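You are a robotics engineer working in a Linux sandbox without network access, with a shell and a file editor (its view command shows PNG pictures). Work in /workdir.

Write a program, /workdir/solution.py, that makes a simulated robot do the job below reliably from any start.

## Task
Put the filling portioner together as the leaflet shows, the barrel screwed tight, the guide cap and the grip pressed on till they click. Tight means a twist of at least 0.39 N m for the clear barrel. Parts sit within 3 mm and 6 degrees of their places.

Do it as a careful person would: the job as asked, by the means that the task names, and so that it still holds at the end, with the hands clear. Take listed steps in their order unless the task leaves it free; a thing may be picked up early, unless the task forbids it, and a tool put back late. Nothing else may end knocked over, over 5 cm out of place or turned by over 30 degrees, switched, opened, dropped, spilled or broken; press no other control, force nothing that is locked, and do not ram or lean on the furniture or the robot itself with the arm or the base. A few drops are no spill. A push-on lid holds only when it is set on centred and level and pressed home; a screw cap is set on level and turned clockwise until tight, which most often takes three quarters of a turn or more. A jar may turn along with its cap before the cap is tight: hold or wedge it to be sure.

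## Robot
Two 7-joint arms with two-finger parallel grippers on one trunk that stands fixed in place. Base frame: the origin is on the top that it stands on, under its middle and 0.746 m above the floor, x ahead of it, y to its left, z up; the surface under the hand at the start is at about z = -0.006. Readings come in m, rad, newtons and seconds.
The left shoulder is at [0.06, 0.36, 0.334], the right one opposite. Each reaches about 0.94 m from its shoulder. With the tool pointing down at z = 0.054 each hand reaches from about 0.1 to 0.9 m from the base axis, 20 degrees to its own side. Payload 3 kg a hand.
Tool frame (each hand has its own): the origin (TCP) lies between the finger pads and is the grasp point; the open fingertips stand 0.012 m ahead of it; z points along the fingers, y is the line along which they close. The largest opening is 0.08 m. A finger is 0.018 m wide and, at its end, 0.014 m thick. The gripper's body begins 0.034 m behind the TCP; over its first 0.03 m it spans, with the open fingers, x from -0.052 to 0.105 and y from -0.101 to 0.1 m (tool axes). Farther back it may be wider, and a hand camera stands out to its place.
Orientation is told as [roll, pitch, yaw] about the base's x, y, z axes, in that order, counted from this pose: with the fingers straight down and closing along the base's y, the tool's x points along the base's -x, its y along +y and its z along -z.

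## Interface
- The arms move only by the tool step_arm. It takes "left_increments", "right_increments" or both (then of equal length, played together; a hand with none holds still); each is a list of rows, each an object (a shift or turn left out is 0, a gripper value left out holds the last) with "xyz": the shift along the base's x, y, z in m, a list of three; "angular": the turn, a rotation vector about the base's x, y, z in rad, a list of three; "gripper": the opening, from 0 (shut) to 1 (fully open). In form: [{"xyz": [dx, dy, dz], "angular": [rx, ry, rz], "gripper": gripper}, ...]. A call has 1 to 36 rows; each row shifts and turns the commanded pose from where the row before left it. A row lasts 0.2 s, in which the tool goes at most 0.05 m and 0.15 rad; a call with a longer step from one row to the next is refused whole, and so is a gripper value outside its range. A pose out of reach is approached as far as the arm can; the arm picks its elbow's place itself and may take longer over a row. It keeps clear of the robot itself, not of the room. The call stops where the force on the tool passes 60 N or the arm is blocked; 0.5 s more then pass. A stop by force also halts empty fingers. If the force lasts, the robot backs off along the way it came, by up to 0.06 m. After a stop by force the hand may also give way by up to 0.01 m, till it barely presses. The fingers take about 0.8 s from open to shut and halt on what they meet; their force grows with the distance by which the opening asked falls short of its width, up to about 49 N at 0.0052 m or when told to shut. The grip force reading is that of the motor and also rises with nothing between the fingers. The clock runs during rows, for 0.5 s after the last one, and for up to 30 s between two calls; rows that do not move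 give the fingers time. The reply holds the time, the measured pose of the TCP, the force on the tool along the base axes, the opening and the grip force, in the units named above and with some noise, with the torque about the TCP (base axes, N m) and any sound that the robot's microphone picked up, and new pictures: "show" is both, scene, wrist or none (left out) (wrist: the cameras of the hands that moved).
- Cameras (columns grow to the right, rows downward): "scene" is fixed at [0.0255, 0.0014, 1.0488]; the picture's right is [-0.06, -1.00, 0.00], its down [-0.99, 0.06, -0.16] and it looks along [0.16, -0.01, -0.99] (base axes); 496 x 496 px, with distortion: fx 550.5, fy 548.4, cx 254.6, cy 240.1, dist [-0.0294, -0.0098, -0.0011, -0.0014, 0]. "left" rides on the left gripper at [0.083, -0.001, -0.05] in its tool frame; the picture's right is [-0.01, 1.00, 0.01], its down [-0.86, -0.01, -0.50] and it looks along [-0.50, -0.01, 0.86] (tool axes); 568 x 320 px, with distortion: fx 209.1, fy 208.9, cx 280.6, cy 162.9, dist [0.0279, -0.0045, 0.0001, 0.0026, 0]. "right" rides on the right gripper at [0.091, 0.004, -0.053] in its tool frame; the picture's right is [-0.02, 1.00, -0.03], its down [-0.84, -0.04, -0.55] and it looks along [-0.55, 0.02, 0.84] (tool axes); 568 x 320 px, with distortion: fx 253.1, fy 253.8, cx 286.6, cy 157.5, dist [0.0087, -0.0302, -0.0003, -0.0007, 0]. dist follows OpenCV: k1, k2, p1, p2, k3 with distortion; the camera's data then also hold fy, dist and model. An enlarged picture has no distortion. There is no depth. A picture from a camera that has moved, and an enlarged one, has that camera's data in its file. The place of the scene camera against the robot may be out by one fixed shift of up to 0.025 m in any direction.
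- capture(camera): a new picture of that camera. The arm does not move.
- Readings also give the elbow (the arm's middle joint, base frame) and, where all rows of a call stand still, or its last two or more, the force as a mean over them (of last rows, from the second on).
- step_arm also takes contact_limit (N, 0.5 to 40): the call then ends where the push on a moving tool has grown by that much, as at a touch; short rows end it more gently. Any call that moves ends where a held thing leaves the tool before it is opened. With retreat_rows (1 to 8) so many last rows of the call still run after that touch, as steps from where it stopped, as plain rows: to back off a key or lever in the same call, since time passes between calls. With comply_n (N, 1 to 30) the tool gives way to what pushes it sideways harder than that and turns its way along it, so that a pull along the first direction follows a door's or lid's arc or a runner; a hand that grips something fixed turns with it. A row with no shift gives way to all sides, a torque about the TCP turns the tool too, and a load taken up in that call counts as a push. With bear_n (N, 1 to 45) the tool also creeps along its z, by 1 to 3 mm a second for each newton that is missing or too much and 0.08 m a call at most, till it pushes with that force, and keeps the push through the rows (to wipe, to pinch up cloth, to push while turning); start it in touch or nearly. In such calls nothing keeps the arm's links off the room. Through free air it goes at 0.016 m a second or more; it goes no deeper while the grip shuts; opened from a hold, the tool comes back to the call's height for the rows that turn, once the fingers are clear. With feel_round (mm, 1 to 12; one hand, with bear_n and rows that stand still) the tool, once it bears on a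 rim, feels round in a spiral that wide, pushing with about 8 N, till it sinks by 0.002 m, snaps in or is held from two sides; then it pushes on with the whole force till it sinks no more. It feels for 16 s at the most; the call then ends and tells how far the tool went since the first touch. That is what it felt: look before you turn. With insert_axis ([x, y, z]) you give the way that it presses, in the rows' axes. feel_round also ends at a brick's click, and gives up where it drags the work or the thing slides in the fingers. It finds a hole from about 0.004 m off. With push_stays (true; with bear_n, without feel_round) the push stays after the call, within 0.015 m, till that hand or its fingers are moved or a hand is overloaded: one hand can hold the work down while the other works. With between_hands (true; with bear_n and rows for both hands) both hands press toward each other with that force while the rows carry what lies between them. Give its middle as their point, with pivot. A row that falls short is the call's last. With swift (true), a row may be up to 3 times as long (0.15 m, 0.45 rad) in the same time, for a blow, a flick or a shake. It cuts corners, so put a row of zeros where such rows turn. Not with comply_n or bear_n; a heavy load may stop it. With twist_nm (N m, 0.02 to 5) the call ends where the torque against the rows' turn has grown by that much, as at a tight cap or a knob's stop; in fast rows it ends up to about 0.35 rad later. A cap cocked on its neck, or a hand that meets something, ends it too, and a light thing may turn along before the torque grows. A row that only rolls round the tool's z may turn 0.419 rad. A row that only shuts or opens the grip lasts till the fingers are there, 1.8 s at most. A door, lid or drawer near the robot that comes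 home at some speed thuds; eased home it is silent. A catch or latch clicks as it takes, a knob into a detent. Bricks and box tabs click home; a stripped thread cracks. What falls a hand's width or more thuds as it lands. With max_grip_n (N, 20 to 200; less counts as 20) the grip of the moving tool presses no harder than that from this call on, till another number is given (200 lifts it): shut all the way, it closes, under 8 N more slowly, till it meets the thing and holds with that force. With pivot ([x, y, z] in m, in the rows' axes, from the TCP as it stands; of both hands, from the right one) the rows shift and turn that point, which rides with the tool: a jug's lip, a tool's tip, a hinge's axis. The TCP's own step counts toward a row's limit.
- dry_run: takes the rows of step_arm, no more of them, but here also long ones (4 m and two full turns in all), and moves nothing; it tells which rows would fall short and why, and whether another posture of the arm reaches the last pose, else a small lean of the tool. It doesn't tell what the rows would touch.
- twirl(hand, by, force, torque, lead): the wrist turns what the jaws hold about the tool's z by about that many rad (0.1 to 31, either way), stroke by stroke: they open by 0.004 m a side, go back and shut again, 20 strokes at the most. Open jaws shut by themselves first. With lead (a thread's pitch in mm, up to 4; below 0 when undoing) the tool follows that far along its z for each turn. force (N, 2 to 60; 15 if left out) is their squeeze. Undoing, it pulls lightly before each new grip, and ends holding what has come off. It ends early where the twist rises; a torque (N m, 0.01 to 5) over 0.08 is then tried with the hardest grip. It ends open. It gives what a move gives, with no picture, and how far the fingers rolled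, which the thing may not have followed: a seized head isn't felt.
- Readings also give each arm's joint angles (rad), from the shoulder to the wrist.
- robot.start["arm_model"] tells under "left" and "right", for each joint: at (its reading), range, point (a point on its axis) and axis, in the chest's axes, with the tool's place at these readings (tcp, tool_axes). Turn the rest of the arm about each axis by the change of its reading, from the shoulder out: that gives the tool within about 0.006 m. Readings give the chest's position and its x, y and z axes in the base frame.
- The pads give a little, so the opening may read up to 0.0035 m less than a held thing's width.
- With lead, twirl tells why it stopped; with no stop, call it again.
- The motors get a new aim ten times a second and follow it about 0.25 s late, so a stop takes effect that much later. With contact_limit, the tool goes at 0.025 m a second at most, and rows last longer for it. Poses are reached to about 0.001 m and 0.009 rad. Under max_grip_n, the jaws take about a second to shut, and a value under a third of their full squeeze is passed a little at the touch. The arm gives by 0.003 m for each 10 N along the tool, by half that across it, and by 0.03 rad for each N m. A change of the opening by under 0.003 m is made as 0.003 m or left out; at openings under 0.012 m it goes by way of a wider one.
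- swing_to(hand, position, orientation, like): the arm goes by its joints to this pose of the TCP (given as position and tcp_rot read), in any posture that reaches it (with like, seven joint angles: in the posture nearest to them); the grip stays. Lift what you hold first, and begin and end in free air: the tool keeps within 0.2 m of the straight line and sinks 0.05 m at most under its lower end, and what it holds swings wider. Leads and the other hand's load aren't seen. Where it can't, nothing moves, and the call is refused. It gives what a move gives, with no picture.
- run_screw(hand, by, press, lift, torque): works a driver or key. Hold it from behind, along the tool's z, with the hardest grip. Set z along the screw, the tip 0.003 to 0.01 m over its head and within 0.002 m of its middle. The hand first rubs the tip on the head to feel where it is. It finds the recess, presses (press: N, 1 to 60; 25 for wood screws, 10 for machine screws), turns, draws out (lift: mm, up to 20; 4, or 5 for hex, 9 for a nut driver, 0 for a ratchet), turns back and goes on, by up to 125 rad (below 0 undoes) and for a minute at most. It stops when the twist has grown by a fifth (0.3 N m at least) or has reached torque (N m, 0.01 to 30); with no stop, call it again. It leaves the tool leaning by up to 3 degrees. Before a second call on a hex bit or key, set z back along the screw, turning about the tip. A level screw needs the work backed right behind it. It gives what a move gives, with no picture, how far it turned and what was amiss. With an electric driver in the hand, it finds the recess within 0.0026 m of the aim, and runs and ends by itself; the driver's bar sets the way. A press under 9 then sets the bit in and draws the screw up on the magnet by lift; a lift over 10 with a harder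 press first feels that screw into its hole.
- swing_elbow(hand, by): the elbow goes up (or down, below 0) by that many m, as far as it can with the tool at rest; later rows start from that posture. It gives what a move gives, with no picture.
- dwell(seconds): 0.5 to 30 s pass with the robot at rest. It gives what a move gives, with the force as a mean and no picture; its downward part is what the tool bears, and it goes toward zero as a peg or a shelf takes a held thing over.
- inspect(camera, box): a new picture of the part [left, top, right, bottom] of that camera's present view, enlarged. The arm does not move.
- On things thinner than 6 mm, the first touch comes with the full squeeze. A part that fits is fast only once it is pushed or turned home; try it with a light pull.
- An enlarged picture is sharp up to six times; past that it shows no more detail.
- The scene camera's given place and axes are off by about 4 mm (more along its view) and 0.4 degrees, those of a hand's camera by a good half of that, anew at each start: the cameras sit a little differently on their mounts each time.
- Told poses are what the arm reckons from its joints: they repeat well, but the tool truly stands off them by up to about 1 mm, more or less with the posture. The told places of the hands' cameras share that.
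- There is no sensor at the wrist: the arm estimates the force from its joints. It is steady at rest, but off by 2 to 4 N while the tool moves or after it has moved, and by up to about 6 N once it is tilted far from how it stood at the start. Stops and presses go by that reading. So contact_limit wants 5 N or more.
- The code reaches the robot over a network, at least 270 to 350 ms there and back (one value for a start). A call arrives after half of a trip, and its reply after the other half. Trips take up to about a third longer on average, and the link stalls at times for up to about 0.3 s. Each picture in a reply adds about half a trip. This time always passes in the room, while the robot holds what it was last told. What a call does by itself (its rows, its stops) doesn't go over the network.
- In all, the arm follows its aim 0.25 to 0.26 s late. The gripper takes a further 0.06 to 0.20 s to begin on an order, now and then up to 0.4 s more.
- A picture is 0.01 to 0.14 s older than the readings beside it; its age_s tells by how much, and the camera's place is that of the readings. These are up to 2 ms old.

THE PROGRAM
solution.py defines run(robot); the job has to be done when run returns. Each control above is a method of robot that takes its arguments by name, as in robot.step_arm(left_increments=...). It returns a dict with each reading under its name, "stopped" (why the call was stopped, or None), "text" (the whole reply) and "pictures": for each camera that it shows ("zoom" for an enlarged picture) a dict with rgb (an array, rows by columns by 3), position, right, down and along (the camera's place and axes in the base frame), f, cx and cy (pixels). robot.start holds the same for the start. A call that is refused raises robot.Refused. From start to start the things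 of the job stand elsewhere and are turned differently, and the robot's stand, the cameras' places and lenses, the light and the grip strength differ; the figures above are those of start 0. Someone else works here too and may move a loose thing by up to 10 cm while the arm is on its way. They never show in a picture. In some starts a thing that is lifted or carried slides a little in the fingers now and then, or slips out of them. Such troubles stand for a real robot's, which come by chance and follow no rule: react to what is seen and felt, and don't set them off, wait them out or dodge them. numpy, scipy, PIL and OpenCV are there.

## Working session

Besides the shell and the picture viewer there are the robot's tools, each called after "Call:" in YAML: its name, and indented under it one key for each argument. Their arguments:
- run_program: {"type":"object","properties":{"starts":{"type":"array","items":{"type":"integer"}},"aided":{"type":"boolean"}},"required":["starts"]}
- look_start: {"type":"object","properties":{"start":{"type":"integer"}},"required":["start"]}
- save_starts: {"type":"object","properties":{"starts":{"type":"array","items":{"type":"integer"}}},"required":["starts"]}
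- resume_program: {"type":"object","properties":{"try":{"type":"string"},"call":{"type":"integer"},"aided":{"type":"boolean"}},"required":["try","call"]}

Start 0 reads:
t: 0.0
left_position: [0.5692, 0.0559, 0.3562]
left_tcp_rot: [0.0, 0.0, 0.002]
left_ft_force: [0.0, 0.0, 0.0]
left_torque: [0.0, 0.0, 0.0]
left_finger_gap: 0.0801
left_gripper_force: 0.0
left_joint angles: [0.433, 0.12, 0.11, 1.854, -0.014, 1.168, 0.55]
left_elbow: [0.164, 0.302, 0.638]
right_position: [0.4951, -0.3434, 0.3183]
right_tcp_rot: [0.0, 0.002, 0.002]
right_ft_force: [0.0, 0.0, 0.0]
right_torque: [0.0, 0.0, 0.0]
right_finger_gap: 0.0801
right_gripper_force: 0.1
right_joint angles: [0.026, -0.321, 0.01, 2.452, 0.003, 1.012, 0.033]
right_elbow: [0.0391, -0.36, 0.6601]
chest position: [0.0001, -0.0, 0.334]
chest axes: [[1.0, 0.0003, 0.0], [-0.0003, 1.0, 0.0], [0.0, 0.0, 1.0]]
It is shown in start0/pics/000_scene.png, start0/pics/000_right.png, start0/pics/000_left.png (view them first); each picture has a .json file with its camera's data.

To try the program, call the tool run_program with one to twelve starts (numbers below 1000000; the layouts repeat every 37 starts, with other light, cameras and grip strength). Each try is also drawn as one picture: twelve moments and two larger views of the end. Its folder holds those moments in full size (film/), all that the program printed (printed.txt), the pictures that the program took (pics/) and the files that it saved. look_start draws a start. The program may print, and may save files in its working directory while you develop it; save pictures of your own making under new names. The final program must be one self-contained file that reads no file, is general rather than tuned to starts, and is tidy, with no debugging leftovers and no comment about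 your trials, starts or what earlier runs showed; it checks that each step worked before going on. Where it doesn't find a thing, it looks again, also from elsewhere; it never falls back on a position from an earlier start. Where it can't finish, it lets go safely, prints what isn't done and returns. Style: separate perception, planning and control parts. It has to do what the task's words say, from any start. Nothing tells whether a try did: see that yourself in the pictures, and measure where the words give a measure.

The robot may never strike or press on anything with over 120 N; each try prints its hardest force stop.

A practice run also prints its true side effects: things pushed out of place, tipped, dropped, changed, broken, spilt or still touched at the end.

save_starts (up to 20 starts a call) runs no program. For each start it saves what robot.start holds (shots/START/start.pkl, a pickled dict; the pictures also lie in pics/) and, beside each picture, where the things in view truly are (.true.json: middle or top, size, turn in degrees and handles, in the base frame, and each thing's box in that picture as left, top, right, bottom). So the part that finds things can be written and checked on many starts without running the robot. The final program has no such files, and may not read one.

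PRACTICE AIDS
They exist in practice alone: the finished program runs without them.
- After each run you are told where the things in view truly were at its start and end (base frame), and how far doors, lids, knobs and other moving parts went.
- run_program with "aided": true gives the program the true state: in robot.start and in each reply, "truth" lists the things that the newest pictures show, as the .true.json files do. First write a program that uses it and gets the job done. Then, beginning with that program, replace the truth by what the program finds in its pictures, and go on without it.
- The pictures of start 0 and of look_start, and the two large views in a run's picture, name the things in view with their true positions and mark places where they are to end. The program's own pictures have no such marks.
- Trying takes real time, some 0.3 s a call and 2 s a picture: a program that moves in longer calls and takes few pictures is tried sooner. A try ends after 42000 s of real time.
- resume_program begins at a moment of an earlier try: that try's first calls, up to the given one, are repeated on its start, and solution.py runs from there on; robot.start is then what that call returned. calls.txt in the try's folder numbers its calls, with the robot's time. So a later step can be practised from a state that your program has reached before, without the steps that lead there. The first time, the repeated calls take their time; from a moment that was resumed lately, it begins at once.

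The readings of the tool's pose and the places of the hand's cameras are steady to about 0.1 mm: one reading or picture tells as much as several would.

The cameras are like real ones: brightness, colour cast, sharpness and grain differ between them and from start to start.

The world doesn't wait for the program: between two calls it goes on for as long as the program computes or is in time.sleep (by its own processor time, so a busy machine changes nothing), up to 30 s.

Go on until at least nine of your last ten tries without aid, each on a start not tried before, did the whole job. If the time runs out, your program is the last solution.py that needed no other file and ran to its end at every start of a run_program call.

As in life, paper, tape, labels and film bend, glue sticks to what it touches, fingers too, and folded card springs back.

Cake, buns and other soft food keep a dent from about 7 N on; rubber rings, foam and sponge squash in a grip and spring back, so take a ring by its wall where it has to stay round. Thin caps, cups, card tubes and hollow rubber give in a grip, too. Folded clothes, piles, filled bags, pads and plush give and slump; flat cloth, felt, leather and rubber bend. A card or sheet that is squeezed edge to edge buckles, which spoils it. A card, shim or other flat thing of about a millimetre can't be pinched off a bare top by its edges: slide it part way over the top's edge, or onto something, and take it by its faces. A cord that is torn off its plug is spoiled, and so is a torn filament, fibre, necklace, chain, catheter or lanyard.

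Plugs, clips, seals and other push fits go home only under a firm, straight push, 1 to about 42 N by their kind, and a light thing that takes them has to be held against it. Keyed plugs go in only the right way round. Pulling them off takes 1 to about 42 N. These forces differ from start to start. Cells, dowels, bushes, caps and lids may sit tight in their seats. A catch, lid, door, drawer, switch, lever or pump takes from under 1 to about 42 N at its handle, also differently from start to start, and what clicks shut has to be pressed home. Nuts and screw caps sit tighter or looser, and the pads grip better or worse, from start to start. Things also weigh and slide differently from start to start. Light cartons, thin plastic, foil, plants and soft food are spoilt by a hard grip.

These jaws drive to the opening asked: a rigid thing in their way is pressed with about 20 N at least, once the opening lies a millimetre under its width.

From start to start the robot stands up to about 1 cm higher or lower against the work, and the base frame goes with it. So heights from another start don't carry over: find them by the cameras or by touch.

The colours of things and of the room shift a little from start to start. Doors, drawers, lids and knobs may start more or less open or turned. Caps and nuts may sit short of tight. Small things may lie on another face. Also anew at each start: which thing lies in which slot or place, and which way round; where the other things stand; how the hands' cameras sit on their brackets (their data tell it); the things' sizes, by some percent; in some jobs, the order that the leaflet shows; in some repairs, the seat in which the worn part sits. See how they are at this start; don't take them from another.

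```bash
cd /workdir && ls -laR . | head -50 && cat start0/pics/*.json; nproc; python3 -V
```

```text
.:
total 16
drwxr-xr-x  4 agent agent 4096 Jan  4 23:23 .
drwxr-xr-x 22 root  root  4096 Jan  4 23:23 ..
drwxr-xr-x  2 agent agent 4096 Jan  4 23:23 pics
drwxr-xr-x  3 agent agent 4096 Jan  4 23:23 start0

./pics:
total 8
drwxr-xr-x 2 agent agent 4096 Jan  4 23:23 .
drwxr-xr-x 4 agent agent 4096 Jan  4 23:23 ..

./start0:
total 12
drwxr-xr-x 3 agent agent 4096 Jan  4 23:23 .
drwxr-xr-x 4 agent agent 4096 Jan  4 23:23 ..
drwxr-xr-x 2 agent agent 4096 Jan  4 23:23 pics

./start0/pics:
total 784
drwxr-xr-x 2 agent agent   4096 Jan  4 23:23 .
drwxr-xr-x 3 agent agent   4096 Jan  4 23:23 ..
-rw-r--r-- 1 agent agent    273 Jan  1  1970 000_left.json
-rw-r--r-- 1 agent agent 213803 Jan  1  1970 000_left.png
-rw-r--r-- 1 agent agent    278 Jan  1  1970 000_right.json
-rw-r--r-- 1 agent agent 202128 Jan  1  1970 000_right.png
-rw-r--r-- 1 agent agent    279 Jan  1  1970 000_scene.json
-rw-r--r-- 1 agent agent 359689 Jan  1  1970 000_scene.png
{"position": [0.4866, 0.0543, 0.4066], "right": [0.0079, 1.0, -0.0049], "down": [0.864, -0.0043, 0.5036], "along": [0.5035, -0.0082, -0.864], "f": 209.1, "cx": 280.6, "cy": 162.9, "fy": 208.9, "dist": [0.0279, -0.0045, 0.0001, 0.0026, 0], "model": "radial", "age_s": 0.047}{"position": [0.4033, -0.3402, 0.373], "right": [0.0204, 0.9993, 0.0336], "down": [0.8364, -0.0354, 0.5471], "along": [0.5478, 0.0169, -0.8364], "f": 253.1, "cx": 286.6, "cy": 157.5, "fy": 253.8, "dist": [0.0087, -0.0302, -0.0003, -0.0007, 0], "model": "radial", "age_s": 0.035}{"position": [0.0255, 0.0014, 1.0488], "right": [-0.0611, -0.9981, 0.0], "down": [-0.9859, 0.0603, -0.1563], "along": [0.156, -0.0095, -0.9877], "f": 550.5, "cx": 254.6, "cy": 240.1, "fy": 548.4, "dist":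 [-0.0294, -0.0098, -0.0011, -0.0014, 0], "model": "radial", "age_s": 0.046}2
Python 3.13.15
```

View /workdir/start0/pics/000_scene.png

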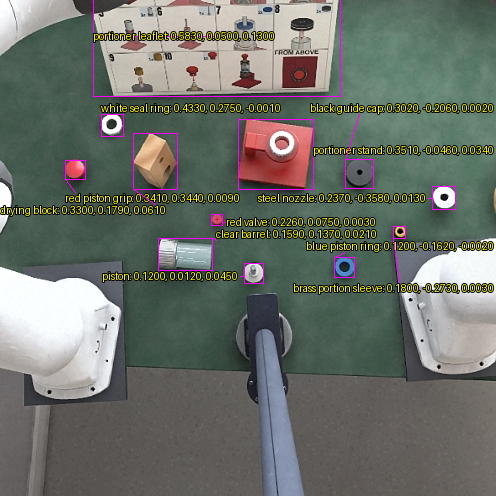

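View /workdir/start0/pics/000_right.png

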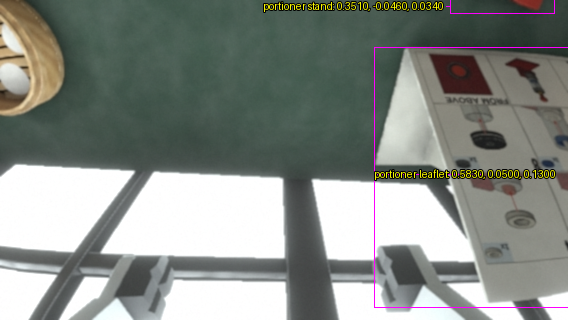

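View /workdir/start0/pics/000_left.png

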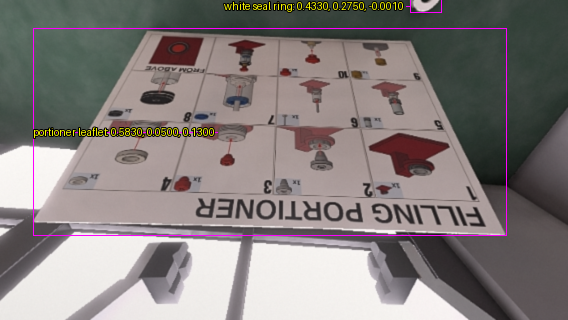

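Call:
save_starts:
  starts: [0,1,2,3,4,5,6,7,8,9,10,11,12,13,14,15,16,17,18,19]

```text
shots/0: start.pkl, pics/000_scene.true.json, pics/000_right.true.json, pics/000_left.true.json
shots/1: start.pkl, pics/000_scene.true.json, pics/000_right.true.json, pics/000_left.true.json
shots/2: start.pkl, pics/000_scene.true.json, pics/000_right.true.json, pics/000_left.true.json
shots/3: start.pkl, pics/000_scene.true.json, pics/000_right.true.json, pics/000_left.true.json
shots/4: start.pkl, pics/000_scene.true.json, pics/000_right.true.json, pics/000_left.true.json
shots/5: start.pkl, pics/000_scene.true.json, pics/000_right.true.json, pics/000_left.true.json
shots/6: start.pkl, pics/000_scene.true.json, pics/000_right.true.json, pics/000_left.true.json
shots/7: start.pkl, pics/000_scene.true.json, pics/000_right.true.json, pics/000_left.true.json
shots/8: start.pkl, pics/000_scene.true.json, pics/000_right.true.json, pics/000_left.true.json
shots/9: start.pkl, pics/000_scene.true.json, pics/000_right.true.json, pics/000_left.true.json
shots/10: start.pkl, pics/000_scene.true.json, pics/000_right.true.json, pics/000_left.true.json
shots/11: start.pkl, pics/000_scene.true.json, pics/000_right.true.json, pics/000_left.true.json
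shots/12: start.pkl, pics/000_scene.true.json, pics/000_right.true.json, pics/000_left.true.json
shots/13: start.pkl, pics/000_scene.true.json, pics/000_right.true.json, pics/000_left.true.json
shots/14: start.pkl, pics/000_scene.true.json, pics/000_right.true.json, pics/000_left.true.json
shots/15: start.pkl, pics/000_scene.true.json, pics/000_right.true.json, pics/000_left.true.json
shots/16: start.pkl, pics/000_scene.true.json, pics/000_right.true.json, pics/000_left.true.json
shots/17: start.pkl, pics/000_scene.true.json, pics/000_right.true.json, pics/000_left.true.json
shots/18: start.pkl, pics/000_scene.true.json, pics/000_right.true.json, pics/000_left.true.json
shots/19: start.pkl, pics/000_scene.true.json, pics/000_right.true.json, pics/000_left.true.json
```

Call:
save_starts:
  starts: [20,21,22,23,24,25,26,27,28,29,30,31,32,33,34,35,36,37,38,39]

```text
shots/20: start.pkl, pics/000_scene.true.json, pics/000_right.true.json, pics/000_left.true.json
shots/21: start.pkl, pics/000_scene.true.json, pics/000_right.true.json, pics/000_left.true.json
shots/22: start.pkl, pics/000_scene.true.json, pics/000_right.true.json, pics/000_left.true.json
shots/23: start.pkl, pics/000_scene.true.json, pics/000_right.true.json, pics/000_left.true.json
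shots/24: start.pkl, pics/000_scene.true.json, pics/000_right.true.json, pics/000_left.true.json
shots/25: start.pkl, pics/000_scene.true.json, pics/000_right.true.json, pics/000_left.true.json
shots/26: start.pkl, pics/000_scene.true.json, pics/000_right.true.json, pics/000_left.true.json
shots/27: start.pkl, pics/000_scene.true.json, pics/000_right.true.json, pics/000_left.true.json
shots/28: start.pkl, pics/000_scene.true.json, pics/000_right.true.json, pics/000_left.true.json
shots/29: start.pkl, pics/000_scene.true.json, pics/000_right.true.json, pics/000_left.true.json
shots/30: start.pkl, pics/000_scene.true.json, pics/000_right.true.json, pics/000_left.true.json
shots/31: start.pkl, pics/000_scene.true.json, pics/000_right.true.json, pics/000_left.true.json
shots/32: start.pkl, pics/000_scene.true.json, pics/000_right.true.json, pics/000_left.true.json
shots/33: start.pkl, pics/000_scene.true.json, pics/000_right.true.json, pics/000_left.true.json
shots/34: start.pkl, pics/000_scene.true.json, pics/000_right.true.json, pics/000_left.true.json
shots/35: start.pkl, pics/000_scene.true.json, pics/000_right.true.json, pics/000_left.true.json
shots/36: start.pkl, pics/000_scene.true.json, pics/000_right.true.json, pics/000_left.true.json
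shots/37: start.pkl, pics/000_scene.true.json, pics/000_right.true.json, pics/000_left.true.json
shots/38: start.pkl, pics/000_scene.true.json, pics/000_right.true.json, pics/000_left.true.json
shots/39: start.pkl, pics/000_scene.true.json, pics/000_right.true.json, pics/000_left.true.json
```

```bash
cd /workdir && ls shots/0 shots/0/pics && cat shots/0/pics/000_scene.true.json && python3 -c "
import pickle
d=pickle.load(open('shots/0/start.pkl','rb'))
for k,v in d.items():
    if k=='pictures':
        for c,p in v.items(): print(c,{a:(b if a!='rgb' else b.shape) for a,b in p.items()})
    else: print(k,repr(v))
"; pip list 2>/dev/null; free -g
```

```text
shots/0:
pics
start.pkl

shots/0/pics:
000_left.json
000_left.png
000_left.true.json
000_right.json
000_right.png
000_right.true.json
000_scene.json
000_scene.png
000_scene.true.json
{"time_s": 0.0, "things": [{"name": "portioner stand", "centre": [0.351, -0.046, 0.034], "size": [0.123, 0.133, 0.08], "yaw": -12.0, "tilt": 0, "foot_top_z": [-0.006, 0.074], "box": [238, 119, 313, 189]}, {"name": "steel nozzle", "centre": [0.237, -0.358, 0.013], "size": [0.043, 0.043, 0.037], "yaw": -72.0, "tilt": 0, "foot_top_z": [-0.006, 0.031], "box": [432, 186, 455, 209]}, {"name": "red valve", "centre": [0.226, 0.075, 0.003], "size": [0.02, 0.02, 0.017], "yaw": 90.0, "tilt": 0, "foot_top_z": [-0.006, 0.011], "box": [211, 214, 222, 225]}, {"name": "white seal ring", "centre": [0.433, 0.275, -0.001], "size": [0.042, 0.042, 0.009], "yaw": -25.0, "tilt": 0, "foot_top_z": [-0.006, 0.003], "box": [101, 114, 123, 136]}, {"name": "piston", "centre": [0.12, 0.012, 0.045], "size": [0.038, 0.038, 0.101], "yaw": -110.0, "tilt": 0, "foot_top_z": [-0.006, 0.096], "box": [244, 263, 263, 283]}, {"name": "blue piston ring", "centre": [0.12, -0.162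, -0.002], "size": [0.038, 0.038, 0.009], "yaw": -35.0, "tilt": 0, "foot_top_z": [-0.007, 0.004], "box": [334, 257, 354, 277]}, {"name": "brass portion sleeve", "centre": [0.18, -0.273, 0.003], "size": [0.021, 0.021, 0.017], "yaw": 68.0, "tilt": 0, "foot_top_z": [-0.006, 0.011], "box": [393, 226, 405, 238]}, {"name": "clear barrel", "centre": [0.159, 0.137, 0.021], "size": [0.056, 0.056, 0.095], "yaw": -98.0, "tilt": 94, "foot_top_z": [-0.01, 0.052], "box": [158, 238, 212, 270]}, {"name": "black guide cap", "centre": [0.302, -0.206, 0.002], "size": [0.054, 0.054, 0.015], "yaw": -129.0, "tilt": 0, "foot_top_z": [-0.006, 0.009], "box": [345, 159, 373, 188]}, {"name": "red piston grip", "centre": [0.341, 0.344, 0.009], "size": [0.036, 0.036, 0.03], "yaw": -40.0, "tilt": 0, "foot_top_z": [-0.006, 0.025], "box": [65, 160, 85, 179]}, {"name": "portioner leaflet", "centre": [0.583, 0.05, 0.13], "size": [0.431, 0.198, 0.272], "yaw": -92.0, "tilt": 0, "foot_top_z": [-0.006, 0.266], "box": [93, -21, 340, 96]}, {"name": "drying block", "centre": [0.33, 0.179, 0.061], "size": [0.133, 0.061, 0.032], "yaw": 59.0, "tilt": 90, "foot_top_z": [-0.006, 0.127], "box": [133, 133, 177, 189]}]}stopped None
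text 't: 0.0\nleft_position: [0.5692, 0.0559, 0.3562]\nleft_tcp_rot: [0.0, 0.0, 0.002]\nleft_ft_force: [0.0, 0.0, 0.0]\nleft_torque: [0.0, 0.0, 0.0]\nleft_finger_gap: 0.0801\nleft_gripper_force: 0.0\nleft_joint angles: [0.433, 0.12, 0.11, 1.854, -0.014, 1.168, 0.55]\nleft_elbow: [0.164, 0.302, 0.638]\nright_position: [0.4951, -0.3434, 0.3183]\nright_tcp_rot: [0.0, 0.002, 0.002]\nright_ft_force: [0.0, 0.0, 0.0]\nright_torque: [0.0, 0.0, 0.0]\nright_finger_gap: 0.0801\nright_gripper_force: 0.1\nright_joint angles: [0.026, -0.321, 0.01, 2.452, 0.003, 1.012, 0.033]\nright_elbow: [0.0391, -0.36, 0.6601]\nchest position: [0.0001, -0.0, 0.334]\nchest axes: [[1.0, 0.0003, 0.0], [-0.0003, 1.0, 0.0], [0.0, 0.0, 1.0]]'
t 0.0
left_position [0.5692, 0.0559, 0.3562]
left_tcp_rot [0.0, 0.0, 0.002]
left_ft_force [0.0, 0.0, 0.0]
left_torque [0.0, 0.0, 0.0]
left_finger_gap 0.0801
left_gripper_force 0.0
left_joint angles [0.433, 0.12, 0.11, 1.854, -0.014, 1.168, 0.55]
left_elbow [0.164, 0.302, 0.638]
right_position [0.4951, -0.3434, 0.3183]
right_tcp_rot [0.0, 0.002, 0.002]
right_ft_force [0.0, 0.0, 0.0]
right_torque [0.0, 0.0, 0.0]
right_finger_gap 0.0801
right_gripper_force 0.1
right_joint angles [0.026, -0.321, 0.01, 2.452, 0.003, 1.012, 0.033]
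right_elbow [0.0391, -0.36, 0.6601]
chest position [0.0001, -0.0, 0.334]
chest axes [[1.0, 0.0003, 0.0], [-0.0003, 1.0, 0.0], [0.0, 0.0, 1.0]]
scene {'position': array([0.0255, 0.0014, 1.0488]), 'right': array([-0.0611, -0.9981,  0.    ]), 'down': array([-0.9859,  0.0603, -0.1563]), 'along': array([ 0.156 , -0.0095, -0.9877]), 'f': 550.5, 'cx': 254.6, 'cy': 240.1, 'fy': 548.4, 'dist': array([-0.0294, -0.0098, -0.0011, -0.0014,  0.    ]), 'model': 'radial', 'age_s': 0.046, 'rgb': (496, 496, 3)}
right {'position': array([ 0.4033, -0.3402,  0.373 ]), 'right': array([0.0204, 0.9993, 0.0336]), 'down': array([ 0.8364, -0.0354,  0.5471]), 'along': array([ 0.5478,  0.0169, -0.8364]), 'f': 253.1, 'cx': 286.6, 'cy': 157.5, 'fy': 253.8, 'dist': array([ 0.0087, -0.0302, -0.0003, -0.0007,  0.    ]), 'model': 'radial', 'age_s': 0.035, 'rgb': (320, 568, 3)}
left {'position': array([0.4866, 0.0543, 0.4066]), 'right': array([ 0.0079,  1.    , -0.0049]), 'down': array([ 0.864 , -0.0043,  0.5036]), 'along': array([ 0.5035, -0.0082, -0.864 ]), 'f': 209.1, 'cx': 280.6, 'cy': 162.9, 'fy': 208.9, 'dist': array([ 0.0279, -0.0045,  0.0001,  0.0026,  0.    ]), 'model': 'radial', 'age_s': 0.047, 'rgb': (320, 568, 3)}
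arm_model {'left': {'at': [0.43337, 0.12025, 0.10996, 1.85406, -0.01431, 1.1678, 0.54891], 'range': [[-2.86234, 2.86234], [-1.72788, 1.72788], [-2.86234, 2.86234], [0.10472, 3.03687], [-2.86234, 2.86234], [-0.57596, 3.12414], [-3.64774, 2.07694]], 'point': [[0.06, 0.36, 0.0], [0.06, 0.36, 0.0], [0.0944, 0.3441, 0.3138], [0.1645, 0.3017, 0.3039], [0.4942, 0.1017, 0.2293], [0.4942, 0.1017, 0.2293], [0.5693, 0.0559, 0.1223]], 'axis': [[0.0, 0.0, -1.0], [0.42, 0.9075, 0.0], [-0.1088, 0.0504, -0.9928], [0.5163, 0.8563, -0.0132], [-0.7852, 0.4794, 0.3919], [0.5211, 0.8535, 0.0], [-0.0002, 0.0001, 1.0]], 'slides': [False, False, False, False, False, False, False], 'tcp': [0.5694, 0.0559, 0.0223], 'tool_axes': [[-1.0, -0.0008, -0.0002], [-0.0008, 1.0, -0.0001], [0.0002, -0.0001, -1.0]]}, 'right': {'at': [0.02601, -0.32132, 0.01134, 2.45271, 0.00436, 1.01159, 0.03351], 'range': [[-2.86234, 2.86234], [-1.72788, 1.72788], [-2.86234, 2.86234], [0.10472, 3.03687], [-2.86234, 2.86234], [-0.57596, 3.12414], [-3.64774, 2.07694]], 'point': [[0.06, -0.36, 0.0], [0.06, -0.36, 0.0], [-0.0398, -0.3626, 0.2999], [0.0385, -0.3596, 0.3259], [0.4073, -0.3466, 0.1916], [0.4073, -0.3466, 0.1916], [0.4951, -0.3436, 0.0844]], 'axis': [[0.0, 0.0, 1.0], [-0.0259, 0.9997, 0.0], [-0.3157, -0.0082, 0.9488], [-0.0366, 0.9993, -0.0036], [0.8464, 0.0291, -0.5318], [-0.0343, 0.9994, 0.0001], [-0.0015, 0.0001, -1.0]], 'slides': [False, False, False, False, False, False, False], 'tcp': [0.495, -0.3436, -0.0156], 'tool_axes': [[-1.0, -0.0008, 0.0015], [-0.0008, 1.0, 0.0001], [-0.0015, 0.0001, -1.0]]}}
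               total        used        free      shared  buff/cache   available
Mem:               3           0           3           0           0           3
Swap:              0           0           0
```

```bash
cd /workdir && mkdir -p tmp && cat > tmp/mont.py <<'E'
from PIL import Image
import sys
for k in range(4):
    im=Image.new('RGB',(496*4,340*3))
    for i in range(12):
        s=k*12+i
        if s>39: break
        im.paste(Image.open(f'shots/{s}/pics/000_scene.png').crop((0,0,496,340)),(496*(i%4),340*(i//4)))
    im.save(f'tmp/m{k}.png')
E
python3 tmp/mont.py; python3 - <<'E'
import json,collections
T=collections.defaultdict(list)
for s in range(40):
    seen={}
    for c in ['scene','left','right']:
        for t in json.load(open(f'/workdir/shots/{s}/pics/000_{c}.true.json'))['things']:
            seen.setdefault(t['name'],(t,c))
    for n,(t,c) in seen.items(): T[n].append((s,t,c))
for n,l in T.items():
    print(n,len(l))
    import numpy as np
    C=np.array([t['centre'] for s,t,c in l]);S=np.array([t['size'] for s,t,c in l])
    print('  c',C.min(0),C.max(0),'size',S.min(0),S.max(0),'tilts',collections.Counter(t['tilt'] for s,t,c in l), collections.Counter(c for s,t,c in l))
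    print('  yaw',[int(t['yaw']) for s,t,c in l])
E
python3 -c "import cv2,scipy,numpy,PIL;print(cv2.__version__,scipy.__version__,numpy.__version__,PIL.__version__)"; python3 -c "import matplotlib" ; which gcc
```

```text
portioner stand 40
  c [ 0.137 -0.185  0.03 ] [0.39  0.499 0.045] size [0.121 0.131 0.078] [0.14  0.151 0.09 ] tilts Counter({0: 40}) Counter({'scene': 40})
  yaw [-12, -83, -77, -171, 96, 89, -76, 9, -83, 102, -158, 99, 91, 3, -111, 59, 8, 161, 176, -69, -88, -115, -94, 93, 119, 88, -100, 102, 147, -84, -3, -3, -96, -75, -83, -137, -83, -12, -83, -77]
steel nozzle 36
  c [ 0.081 -0.472  0.009] [0.462 0.455 0.02 ] size [0.043 0.043 0.036] [0.049 0.049 0.042] tilts Counter({0: 36}) Counter({'scene': 36})
  yaw [-72, -153, -61, -155, -122, -30, 57, 180, 177, 2, -51, -39, -5, 166, -159, 49, 34, -160, 34, 79, 2, -157, -129, 149, 153, -61, -179, -168, 173, 164, -43, 63, 114, -72, -153, -61]
red valve 38
  c [ 0.178 -0.449 -0.001] [0.475 0.477 0.009] size [0.02  0.02  0.017] [0.023 0.023 0.019] tilts Counter({0: 38}) Counter({'scene': 38})
  yaw [90, -4, 52, 120, -154, -79, 107, -22, 143, 28, -82, -93, -115, 7, 32, 101, 74, -28, -60, 14, -75, -39, 177, 75, -152, -108, -73, -116, -21, 29, 121, 132, 45, 31, 179, 90, -4, 52]
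white seal ring 40
  c [ 0.004 -0.102 -0.005] [0.674 0.953 0.005] size [0.041 0.041 0.009] [0.048 0.048 0.01 ] tilts Counter({0: 40}) Counter({'scene': 40})
  yaw [-25, -118, 28, -110, 159, 55, -131, -22, 96, 157, -107, -114, 157, -12, -129, -82, 89, -143, 126, -11, -68, 130, -55, 31, -180, 176, 24, 60, 24, -123, -55, 148, -81, -2, 104, 102, 157, -25, -118, 28]
piston 39
  c [ 0.046 -0.361  0.041] [0.519 0.364 0.057] size [0.037 0.037 0.1  ] [0.043 0.043 0.115] tilts Counter({0: 39}) Counter({'scene': 39})
  yaw [-110, 45, -111, 174, -80, 61, -114, -128, -155, 59, 80, -121, -112, -169, -23, -158, -47, 59, 54, 13, 74, 123, -108, -58, -3, 95, -155, -135, -40, -20, 179, 167, -46, -138, 169, -153, -110, 45, -111]
blue piston ring 39
  c [-0.046 -0.514 -0.005] [0.57  0.484 0.004] size [0.037 0.037 0.008] [0.043 0.043 0.01 ] tilts Counter({0: 39}) Counter({'scene': 39})
  yaw [-35, -23, -137, 61, -112, 3, 140, 106, -96, 9, 145, 21, -60, -127, -54, -105, 96, -152, -29, -155, 16, -24, -79, 112, 144, 14, 51, 58, -147, -160, -118, -73, 69, 171, -100, 16, -35, -23, -137]
brass portion sleeve 40
  c [ 0.091 -0.406 -0.001] [0.472 0.305 0.009] size [0.021 0.021 0.017] [0.024 0.024 0.019] tilts Counter({0: 40}) Counter({'scene': 40})
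  yaw [68, -134, -168, -164, -76, 134, 154, 168, -164, 173, 5, -60, -173, 76, -50, -34, 29, 59, 52, -53, 148, 146, -141, 72, -106, 104, -158, -141, -32, -161, -162, 176, -67, 6, 56, 4, -161, 68, -134, -168]
clear barrel 40
  c [ 0.066 -0.029  0.017] [0.531 0.652 0.03 ] size [0.055 0.055 0.093] [0.063 0.063 0.108] tilts Counter({94: 40}) Counter({'scene': 40})
  yaw [-98, -32, -79, -94, -14, 2, 82, -27, -7, 151, -110, 167, -84, 131, 168, -84, 173, 164, 139, -89, 156, -21, 116, -3, -168, 98, 8, 148, -41, 88, -33, 44, 125, -132, 167, -9, 10, -98, -32, -79]
black guide cap 39
  c [ 0.078 -0.41  -0.002] [0.568 0.287 0.008] size [0.053 0.053 0.015] [0.061 0.061 0.017] tilts Counter({0: 39}) Counter({'scene': 39})
  yaw [-129, -24, -120, 134, -78, 100, -87, 77, -100, -108, -69, 68, -97, 34, -83, -143, -83, 2, 144, 0, 8, 34, -167, 90, 175, -152, -113, -67, 152, -14, 30, -110, -11, 176, 85, -96, -129, -24, -120]
red piston grip 36
  c [ 0.072 -0.396  0.006] [0.54  0.605 0.017] size [0.035 0.035 0.03 ] [0.041 0.041 0.034] tilts Counter({0: 36}) Counter({'scene': 36})
  yaw [-40, 138, 106, -38, -90, -63, -77, -113, 170, -7, -109, -94, 105, -141, -62, -165, -106, -80, 158, 65, 91, 90, -69, -109, -83, 156, 133, 1, -159, 17, 92, -27, 37, -40, 138, 106]
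portioner leaflet 39
  c [ 0.512 -0.187  0.116] [0.629 0.276 0.143] size [0.391 0.18  0.247] [0.453 0.208 0.286] tilts Counter({0: 39}) Counter({'scene': 39})
  yaw [-92, -85, -88, -89, -84, -91, -82, -87, -84, -84, -94, -86, -95, -90, -93, -102, -89, -87, -89, -87, -91, -84, -90, -92, -85, -96, -87, -83, -92, -97, -91, -91, -95, -95, -97, -97, -92, -85, -88]
drying block 22
  c [0.23  0.109 0.007] [0.385 0.739 0.071] size [0.131 0.06  0.032] [0.151 0.069 0.037] tilts Counter({0: 17, 90: 4, 180: 1}) Counter({'scene': 22})
  yaw [59, -97, -100, -94, -67, -114, -90, -79, -126, -87, -92, -85, -53, -60, -98, -70, -100, -103, 69, -100, 59, -98]
small bamboo basket 22
  c [ 0.262 -0.715  0.014] [ 0.562 -0.207  0.025] size [0.14  0.14  0.047] [0.162 0.162 0.054] tilts Counter({0: 22}) Counter({'scene': 22})
  yaw [-94, -63, -40, -95, 0, 11, -90, -69, -19, -26, 11, -102, -4, -21, -86, -65, -94, -78, -31, -101, -91, -94]
woven basket lid 1
  c [ 0.498 -0.811  0.024] [ 0.498 -0.811  0.024] size [0.15  0.15  0.055] [0.15  0.15  0.055] tilts Counter({0: 1}) Counter({'scene': 1})
  yaw [-93]
4.12.0 1.16.1 2.3.5 12.3.0Traceback (most recent call last):
  File "<string>", line 1, in <module>
    import matplotlib
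ModuleNotFoundError: No module named 'matplotlib'
which: no gcc in (/usr/local/sbin:/usr/local/bin:/usr/sbin:/usr/bin:/sbin:/bin)
```

View /workdir/tmp/m0.png

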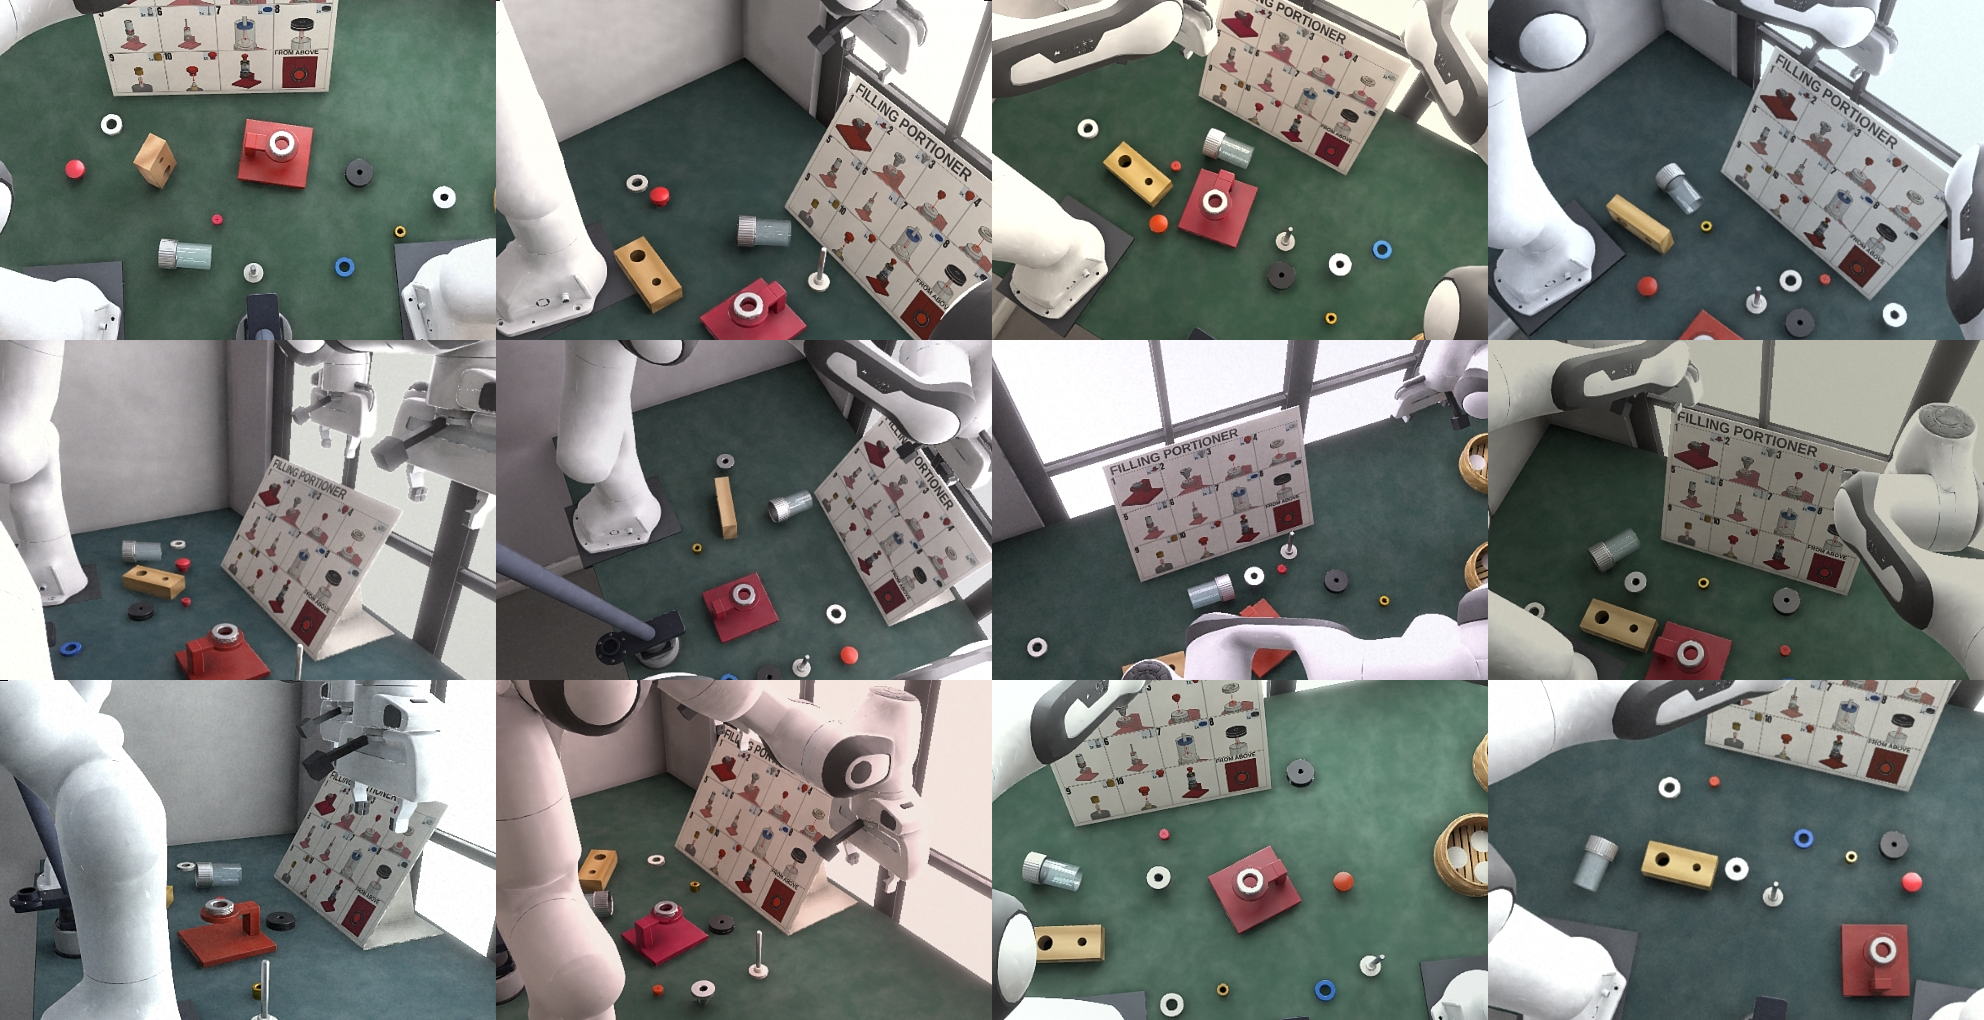

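```bash
cd /workdir && cat > solution.py <<'E'
import numpy as np
from PIL import Image
def run(robot):
    tr=robot.start['truth']
    print(type(tr), tr if not isinstance(tr,dict) else tr.keys())
    r=robot.capture(camera='scene')
    print(r.keys())
    tr=r['truth']
    things=tr if isinstance(tr,list) else tr.get('things',tr.get('scene'))
    for t in things:
        b=t['box']
        if t['name']=='portioner leaflet':
            w=(b[2]-b[0]);h=b[3]-b[1]
            for i in range(3):
                for j in range(3):
                    box=[b[0]+w*i/3-8,b[1]+h*j/3-8,b[0]+w*(i+1)/3+8,b[1]+h*(j+1)/3+8]
                    box=[int(max(0,x)) for x in box]
                    z=robot.inspect(camera='scene',box=box)
                    Image.fromarray(z['pictures']['zoom']['rgb']).save(f'leaf_{j}{i}.png')
            z=robot.inspect(camera='scene',box=[int(max(0,x)) for x in b])
            Image.fromarray(z['pictures']['zoom']['rgb']).save(f'leaf_all.png')
            print({k:v for k,v in z['pictures']['zoom'].items() if k!='rgb'}, z['pictures']['zoom']['rgb'].shape, z['text'])
        else:
            cx=(b[0]+b[2])/2;cy=(b[1]+b[3])/2;s=max(b[2]-b[0],b[3]-b[1])*0.6+5
            try:
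                z=robot.inspect(camera='scene',box=[int(cx-s),int(cy-s),int(cx+s),int(cy+s)])
                Image.fromarray(z['pictures']['zoom']['rgb']).save('z_'+t['name'].replace(' ','_')+'.png')
                print(t['name'],s,z['pictures']['zoom']['rgb'].shape,z['pictures']['zoom']['f'],z['t'] if 't' in z else None)
            except robot.Refused as e: print(e)
E
```

```text
(no output)
```

Call:
run_program:
  starts: [7]
  aided: true

```text
start 7: the program crashed; ended at 1 s after 1 calls; force stops 0; side effects: none; picture: runs/003_start7/film.png
truly, at the start (base frame, m): portioner stand middle [0.218, 0.143, 0.045], turned 9.0 degrees; steel nozzle middle [0.318, 0.328, 0.02], turned 180.0 degrees; red valve middle [0.328, -0.03, 0.009], turned -22.0 degrees; white seal ring middle [0.164, 0.508, 0.005], turned -22.0 degrees; piston middle [0.264, -0.306, 0.057], turned -128.0 degrees; blue piston ring middle [0.261, -0.07, 0.004], turned 106.0 degrees; brass portion sleeve middle [0.39, 0.198, 0.009], turned 168.0 degrees; clear barrel middle [0.371, 0.416, 0.03], turned -27.0 degrees; black guide cap middle [0.434, 0.013, 0.008], turned 77.0 degrees; red piston grip middle [0.072, 0.071, 0.017], turned -113.0 degrees; portioner leaflet middle [0.58, 0.134, 0.142], turned -82.0 degrees
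truly, at the end (base frame, m): portioner stand middle [0.218, 0.143, 0.045], turned 9.0 degrees; steel nozzle middle [0.318, 0.328, 0.02], turned 180.0 degrees; red valve middle [0.328, -0.03, 0.009], turned -22.0 degrees; white seal ring middle [0.164, 0.508, 0.005], turned -22.0 degrees; piston middle [0.264, -0.306, 0.057], turned -128.0 degrees; blue piston ring middle [0.261, -0.07, 0.004], turned 106.0 degrees; brass portion sleeve middle [0.39, 0.198, 0.009], turned 168.0 degrees; clear barrel middle [0.371, 0.416, 0.03], turned -27.0 degrees; black guide cap middle [0.434, 0.013, 0.008], turned 77.0 degrees; red piston grip middle [0.072, 0.071, 0.017], turned -113.0 degrees; portioner leaflet middle [0.58, 0.134, 0.142], turned -82.0 degrees
<class 'list'> [{'name': 'portioner stand', 'centre': [0.218, 0.143, 0.045], 'size': [0.139, 0.15, 0.09], 'yaw': 9.0, 'tilt': 0, 'foot_top_z': [0.0, 0.09]}, {'name': 'steel nozzle', 'centre': [0.318, 0.328, 0.02], 'size': [0.049, 0.049, 0.042], 'yaw': 180.0, 'tilt': 0, 'foot_top_z': [0.0, 0.041]}, {'name': 'red valve', 'centre': [0.328, -0.03, 0.009], 'size': [0.023, 0.023, 0.019], 'yaw': -22.0, 'tilt': 0, 'foot_top_z': [0.0, 0.019]}, {'name': 'white seal ring', 'centre': [0.164, 0.508, 0.005], 'size': [0.048, 0.048, 0.01], 'yaw': -22.0, 'tilt': 0, 'foot_top_z': [0.0, 0.01]}, {'name': 'piston', 'centre': [0.264, -0.306, 0.057], 'size': [0.042, 0.042, 0.115], 'yaw': -128.0, 'tilt': 0, 'foot_top_z': [0.0, 0.114]}, {'name': 'blue piston ring', 'centre': [0.261, -0.07, 0.004], 'size': [0.043, 0.043, 0.01], 'yaw': 106.0, 'tilt': 0, 'foot_top_z': [-0.001, 0.009]}, {'name': 'brass portion sleeve', 'centre': [0.39, 0.198, 0.009], 'size': [0.024, 0.024, 0.019], 'yaw': 168.0, 'tilt': 0, 'foot_top_z': [0.0, 0.019]}, {'name': 'clear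 barrel', 'centre': [0.371, 0.416, 0.03], 'size': [0.063, 0.063, 0.107], 'yaw': -27.0, 'tilt': 94, 'foot_top_z': [-0.006, 0.065]}, {'name': 'black guide cap', 'centre': [0.434, 0.013, 0.008], 'size': [0.061, 0.061, 0.017], 'yaw': 77.0, 'tilt': 0, 'foot_top_z': [0.0, 0.017]}, {'name': 'red piston grip', 'centre': [0.072, 0.071, 0.017], 'size': [0.041, 0.041, 0.034], 'yaw': -113.0, 'tilt': 0, 'foot_top_z': [0.0, 0.034]}, {'name': 'portioner leaflet', 'centre': [0.58, 0.134, 0.142], 'size': [0.45, 0.206, 0.284], 'yaw': -82.0, 'tilt': 0, 'foot_top_z': [0.0, 0.284]}]
dict_keys(['stopped', 'text', 'taken', 'truth', 'pictures'])
Traceback (most recent call last):
  File "solution.py", line 11, in run
    b=t['box']
      ~^^^^^^^
KeyError: 'box'
```

```bash
cd /workdir && cat > solution.py <<'E'
import numpy as np
from PIL import Image
def proj(p,X):
    d=np.array(X)-p['position']
    z=d@p['along']
    return p['cx']+p['f']*(d@p['right'])/z,p['cy']+p['f']*(d@p['down'])/z,z
def run(robot):
    r=robot.capture(camera='scene')
    print(r['taken'],r['text'])
    p=r['pictures']['scene']
    for t in r['truth']:
        u,v,z=proj(p,t['centre'])
        if t['name']=='portioner leaflet':
            b=[170,60,390,260]
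            w=(b[2]-b[0]);h=b[3]-b[1]
            for i in range(3):
                for j in range(3):
                    box=[b[0]+w*i/3-8,b[1]+h*j/3-8,b[0]+w*(i+1)/3+8,b[1]+h*(j+1)/3+8]
                    box=[int(max(0,x)) for x in box]
                    z=robot.inspect(camera='scene',box=box)
                    Image.fromarray(z['pictures']['zoom']['rgb']).save(f'leaf_{j}{i}.png')
            z=robot.inspect(camera='scene',box=[int(max(0,x)) for x in b])
            Image.fromarray(z['pictures']['zoom']['rgb']).save(f'leaf_all.png')
            print({k:v for k,v in z['pictures']['zoom'].items() if k!='rgb'}, z['pictures']['zoom']['rgb'].shape, z['text'])
        else:
            cx=u;cy=v;s=max(t['size'])*p['f']/z*0.7+5
            try:
                z=robot.inspect(camera='scene',box=[int(cx-s),int(cy-s),int(cx+s),int(cy+s)])
                Image.fromarray(z['pictures']['zoom']['rgb']).save('z_'+t['name'].replace(' ','_')+'.png')
                print(t['name'],s,z['pictures']['zoom']['rgb'].shape,z['pictures']['zoom']['f'],z['t'] if 't' in z else None)
            except robot.Refused as e: print(e)
E
```

```text
(no output)
```

Call:
run_program:
  starts: [7]
  aided: true

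```text
start 7: the program ran to its end; ended at 14 s after 21 calls; force stops 0; side effects: none; picture: runs/004_start7/film.png
truly, at the start (base frame, m): portioner stand middle [0.218, 0.143, 0.045], turned 9.0 degrees; steel nozzle middle [0.318, 0.328, 0.02], turned 180.0 degrees; red valve middle [0.328, -0.03, 0.009], turned -22.0 degrees; white seal ring middle [0.164, 0.508, 0.005], turned -22.0 degrees; piston middle [0.264, -0.306, 0.057], turned -128.0 degrees; blue piston ring middle [0.261, -0.07, 0.004], turned 106.0 degrees; brass portion sleeve middle [0.39, 0.198, 0.009], turned 168.0 degrees; clear barrel middle [0.371, 0.416, 0.03], turned -27.0 degrees; black guide cap middle [0.434, 0.013, 0.008], turned 77.0 degrees; red piston grip middle [0.072, 0.071, 0.017], turned -113.0 degrees; portioner leaflet middle [0.58, 0.134, 0.142], turned -82.0 degrees
truly, at the end (base frame, m): portioner stand middle [0.218, 0.143, 0.045], turned 9.0 degrees; steel nozzle middle [0.318, 0.328, 0.02], turned 180.0 degrees; red valve middle [0.328, -0.03, 0.009], turned -22.0 degrees; white seal ring middle [0.164, 0.508, 0.005], turned -22.0 degrees; piston middle [0.264, -0.306, 0.057], turned -128.0 degrees; blue piston ring middle [0.261, -0.07, 0.004], turned 106.0 degrees; brass portion sleeve middle [0.39, 0.198, 0.009], turned 168.0 degrees; clear barrel middle [0.371, 0.416, 0.03], turned -27.0 degrees; black guide cap middle [0.434, 0.013, 0.008], turned 77.0 degrees; red piston grip middle [0.072, 0.071, 0.017], turned -113.0 degrees; portioner leaflet middle [0.58, 0.134, 0.142], turned -82.0 degrees
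 taken
portioner stand 55.75608541959619 (496, 496, 3) 2286.3 None
steel nozzle 20.296891947328838 (496, 496, 3) 6192.5 None
red valve 12.485872023670794 (496, 496, 3) 7843.9 None
white seal ring 20.110170308681248 (496, 496, 3) 6230.4 None
piston 46.696910255241676 (496, 496, 3) 2667.0 None
blue piston ring 19.327182668962074 (496, 496, 3) 6550.5 None
brass portion sleeve 12.407348048119774 (496, 496, 3) 7843.9 None
clear barrel 37.714812079545425 (496, 496, 3) 3347.0 None
black guide cap 24.07318963398882 (496, 496, 3) 5320.2 None
red piston grip 19.38108498967464 (496, 496, 3) 6522.6 None
{'position': array([ 0.0255, -0.0889,  1.0883]), 'right': array([ 0.4363, -0.8998,  0.    ]), 'down': array([-0.8286, -0.4017, -0.3899]), 'along': array([ 0.3509,  0.1701, -0.9208]), 'f': 1150.0, 'cx': 185.6, 'cy': 444.2, 'age_s': 0.112} (496, 496, 3) 2.23 times; it has an f, cx and cy of its own
```

```bash
cd /workdir && ls runs/004_start7 runs/004_start7/pics | head -80; cat > tmp/grid.py <<'E'
import sys
from PIL import Image, ImageDraw
out=sys.argv[1]; cols=int(sys.argv[2]); sc=float(sys.argv[3]); fs=sys.argv[4:]
ims=[Image.open(f).convert('RGB') for f in fs]
ims=[i.resize((int(i.width*sc),int(i.height*sc)),Image.LANCZOS) for i in ims]
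w=max(i.width for i in ims);h=max(i.height for i in ims)
rows=(len(ims)+cols-1)//cols
G=Image.new('RGB',(w*cols,h*rows))
d=ImageDraw.Draw(G)
for k,i in enumerate(ims):
    G.paste(i,(w*(k%cols),h*(k//cols))); d.text((w*(k%cols)+3,h*(k//cols)+3),fs[k].split('/')[-1][:-4],fill=(255,255,0))
G.save(out)
E
python3 tmp/grid.py tmp/a.png 3 1 runs/004_start7/leaf_[0-9]*.png;python3 tmp/grid.py tmp/b.png 5 0.7 runs/004_start7/z_*.png
```

```text
runs/004_start7:
calls.txt
film
film.png
leaf_00.png
leaf_01.png
leaf_02.png
leaf_10.png
leaf_11.png
leaf_12.png
leaf_20.png
leaf_21.png
leaf_22.png
leaf_all.png
pics
printed.txt
solution.py
z_black_guide_cap.png
z_blue_piston_ring.png
z_brass_portion_sleeve.png
z_clear_barrel.png
z_piston.png
z_portioner_stand.png
z_red_piston_grip.png
z_red_valve.png
z_steel_nozzle.png
z_white_seal_ring.png

runs/004_start7/pics:
000_left.json
000_left.png
000_right.json
000_right.png
000_scene.json
000_scene.png
001_scene.json
001_scene.png
002_zoom.json
002_zoom.png
003_zoom.json
003_zoom.png
004_zoom.json
004_zoom.png
005_zoom.json
005_zoom.png
006_zoom.json
006_zoom.png
007_zoom.json
007_zoom.png
008_zoom.json
008_zoom.png
009_zoom.json
009_zoom.png
011_zoom.json
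011_zoom.png
012_zoom.json
012_zoom.png
013_zoom.json
013_zoom.png
014_zoom.json
014_zoom.png
015_zoom.json
015_zoom.png
016_zoom.json
016_zoom.png
017_zoom.json
017_zoom.png
018_zoom.json
018_zoom.png
020_zoom.json
020_zoom.png
021_zoom.json
021_zoom.png
022_zoom.json
022_zoom.png
023_zoom.json
023_zoom.png
```

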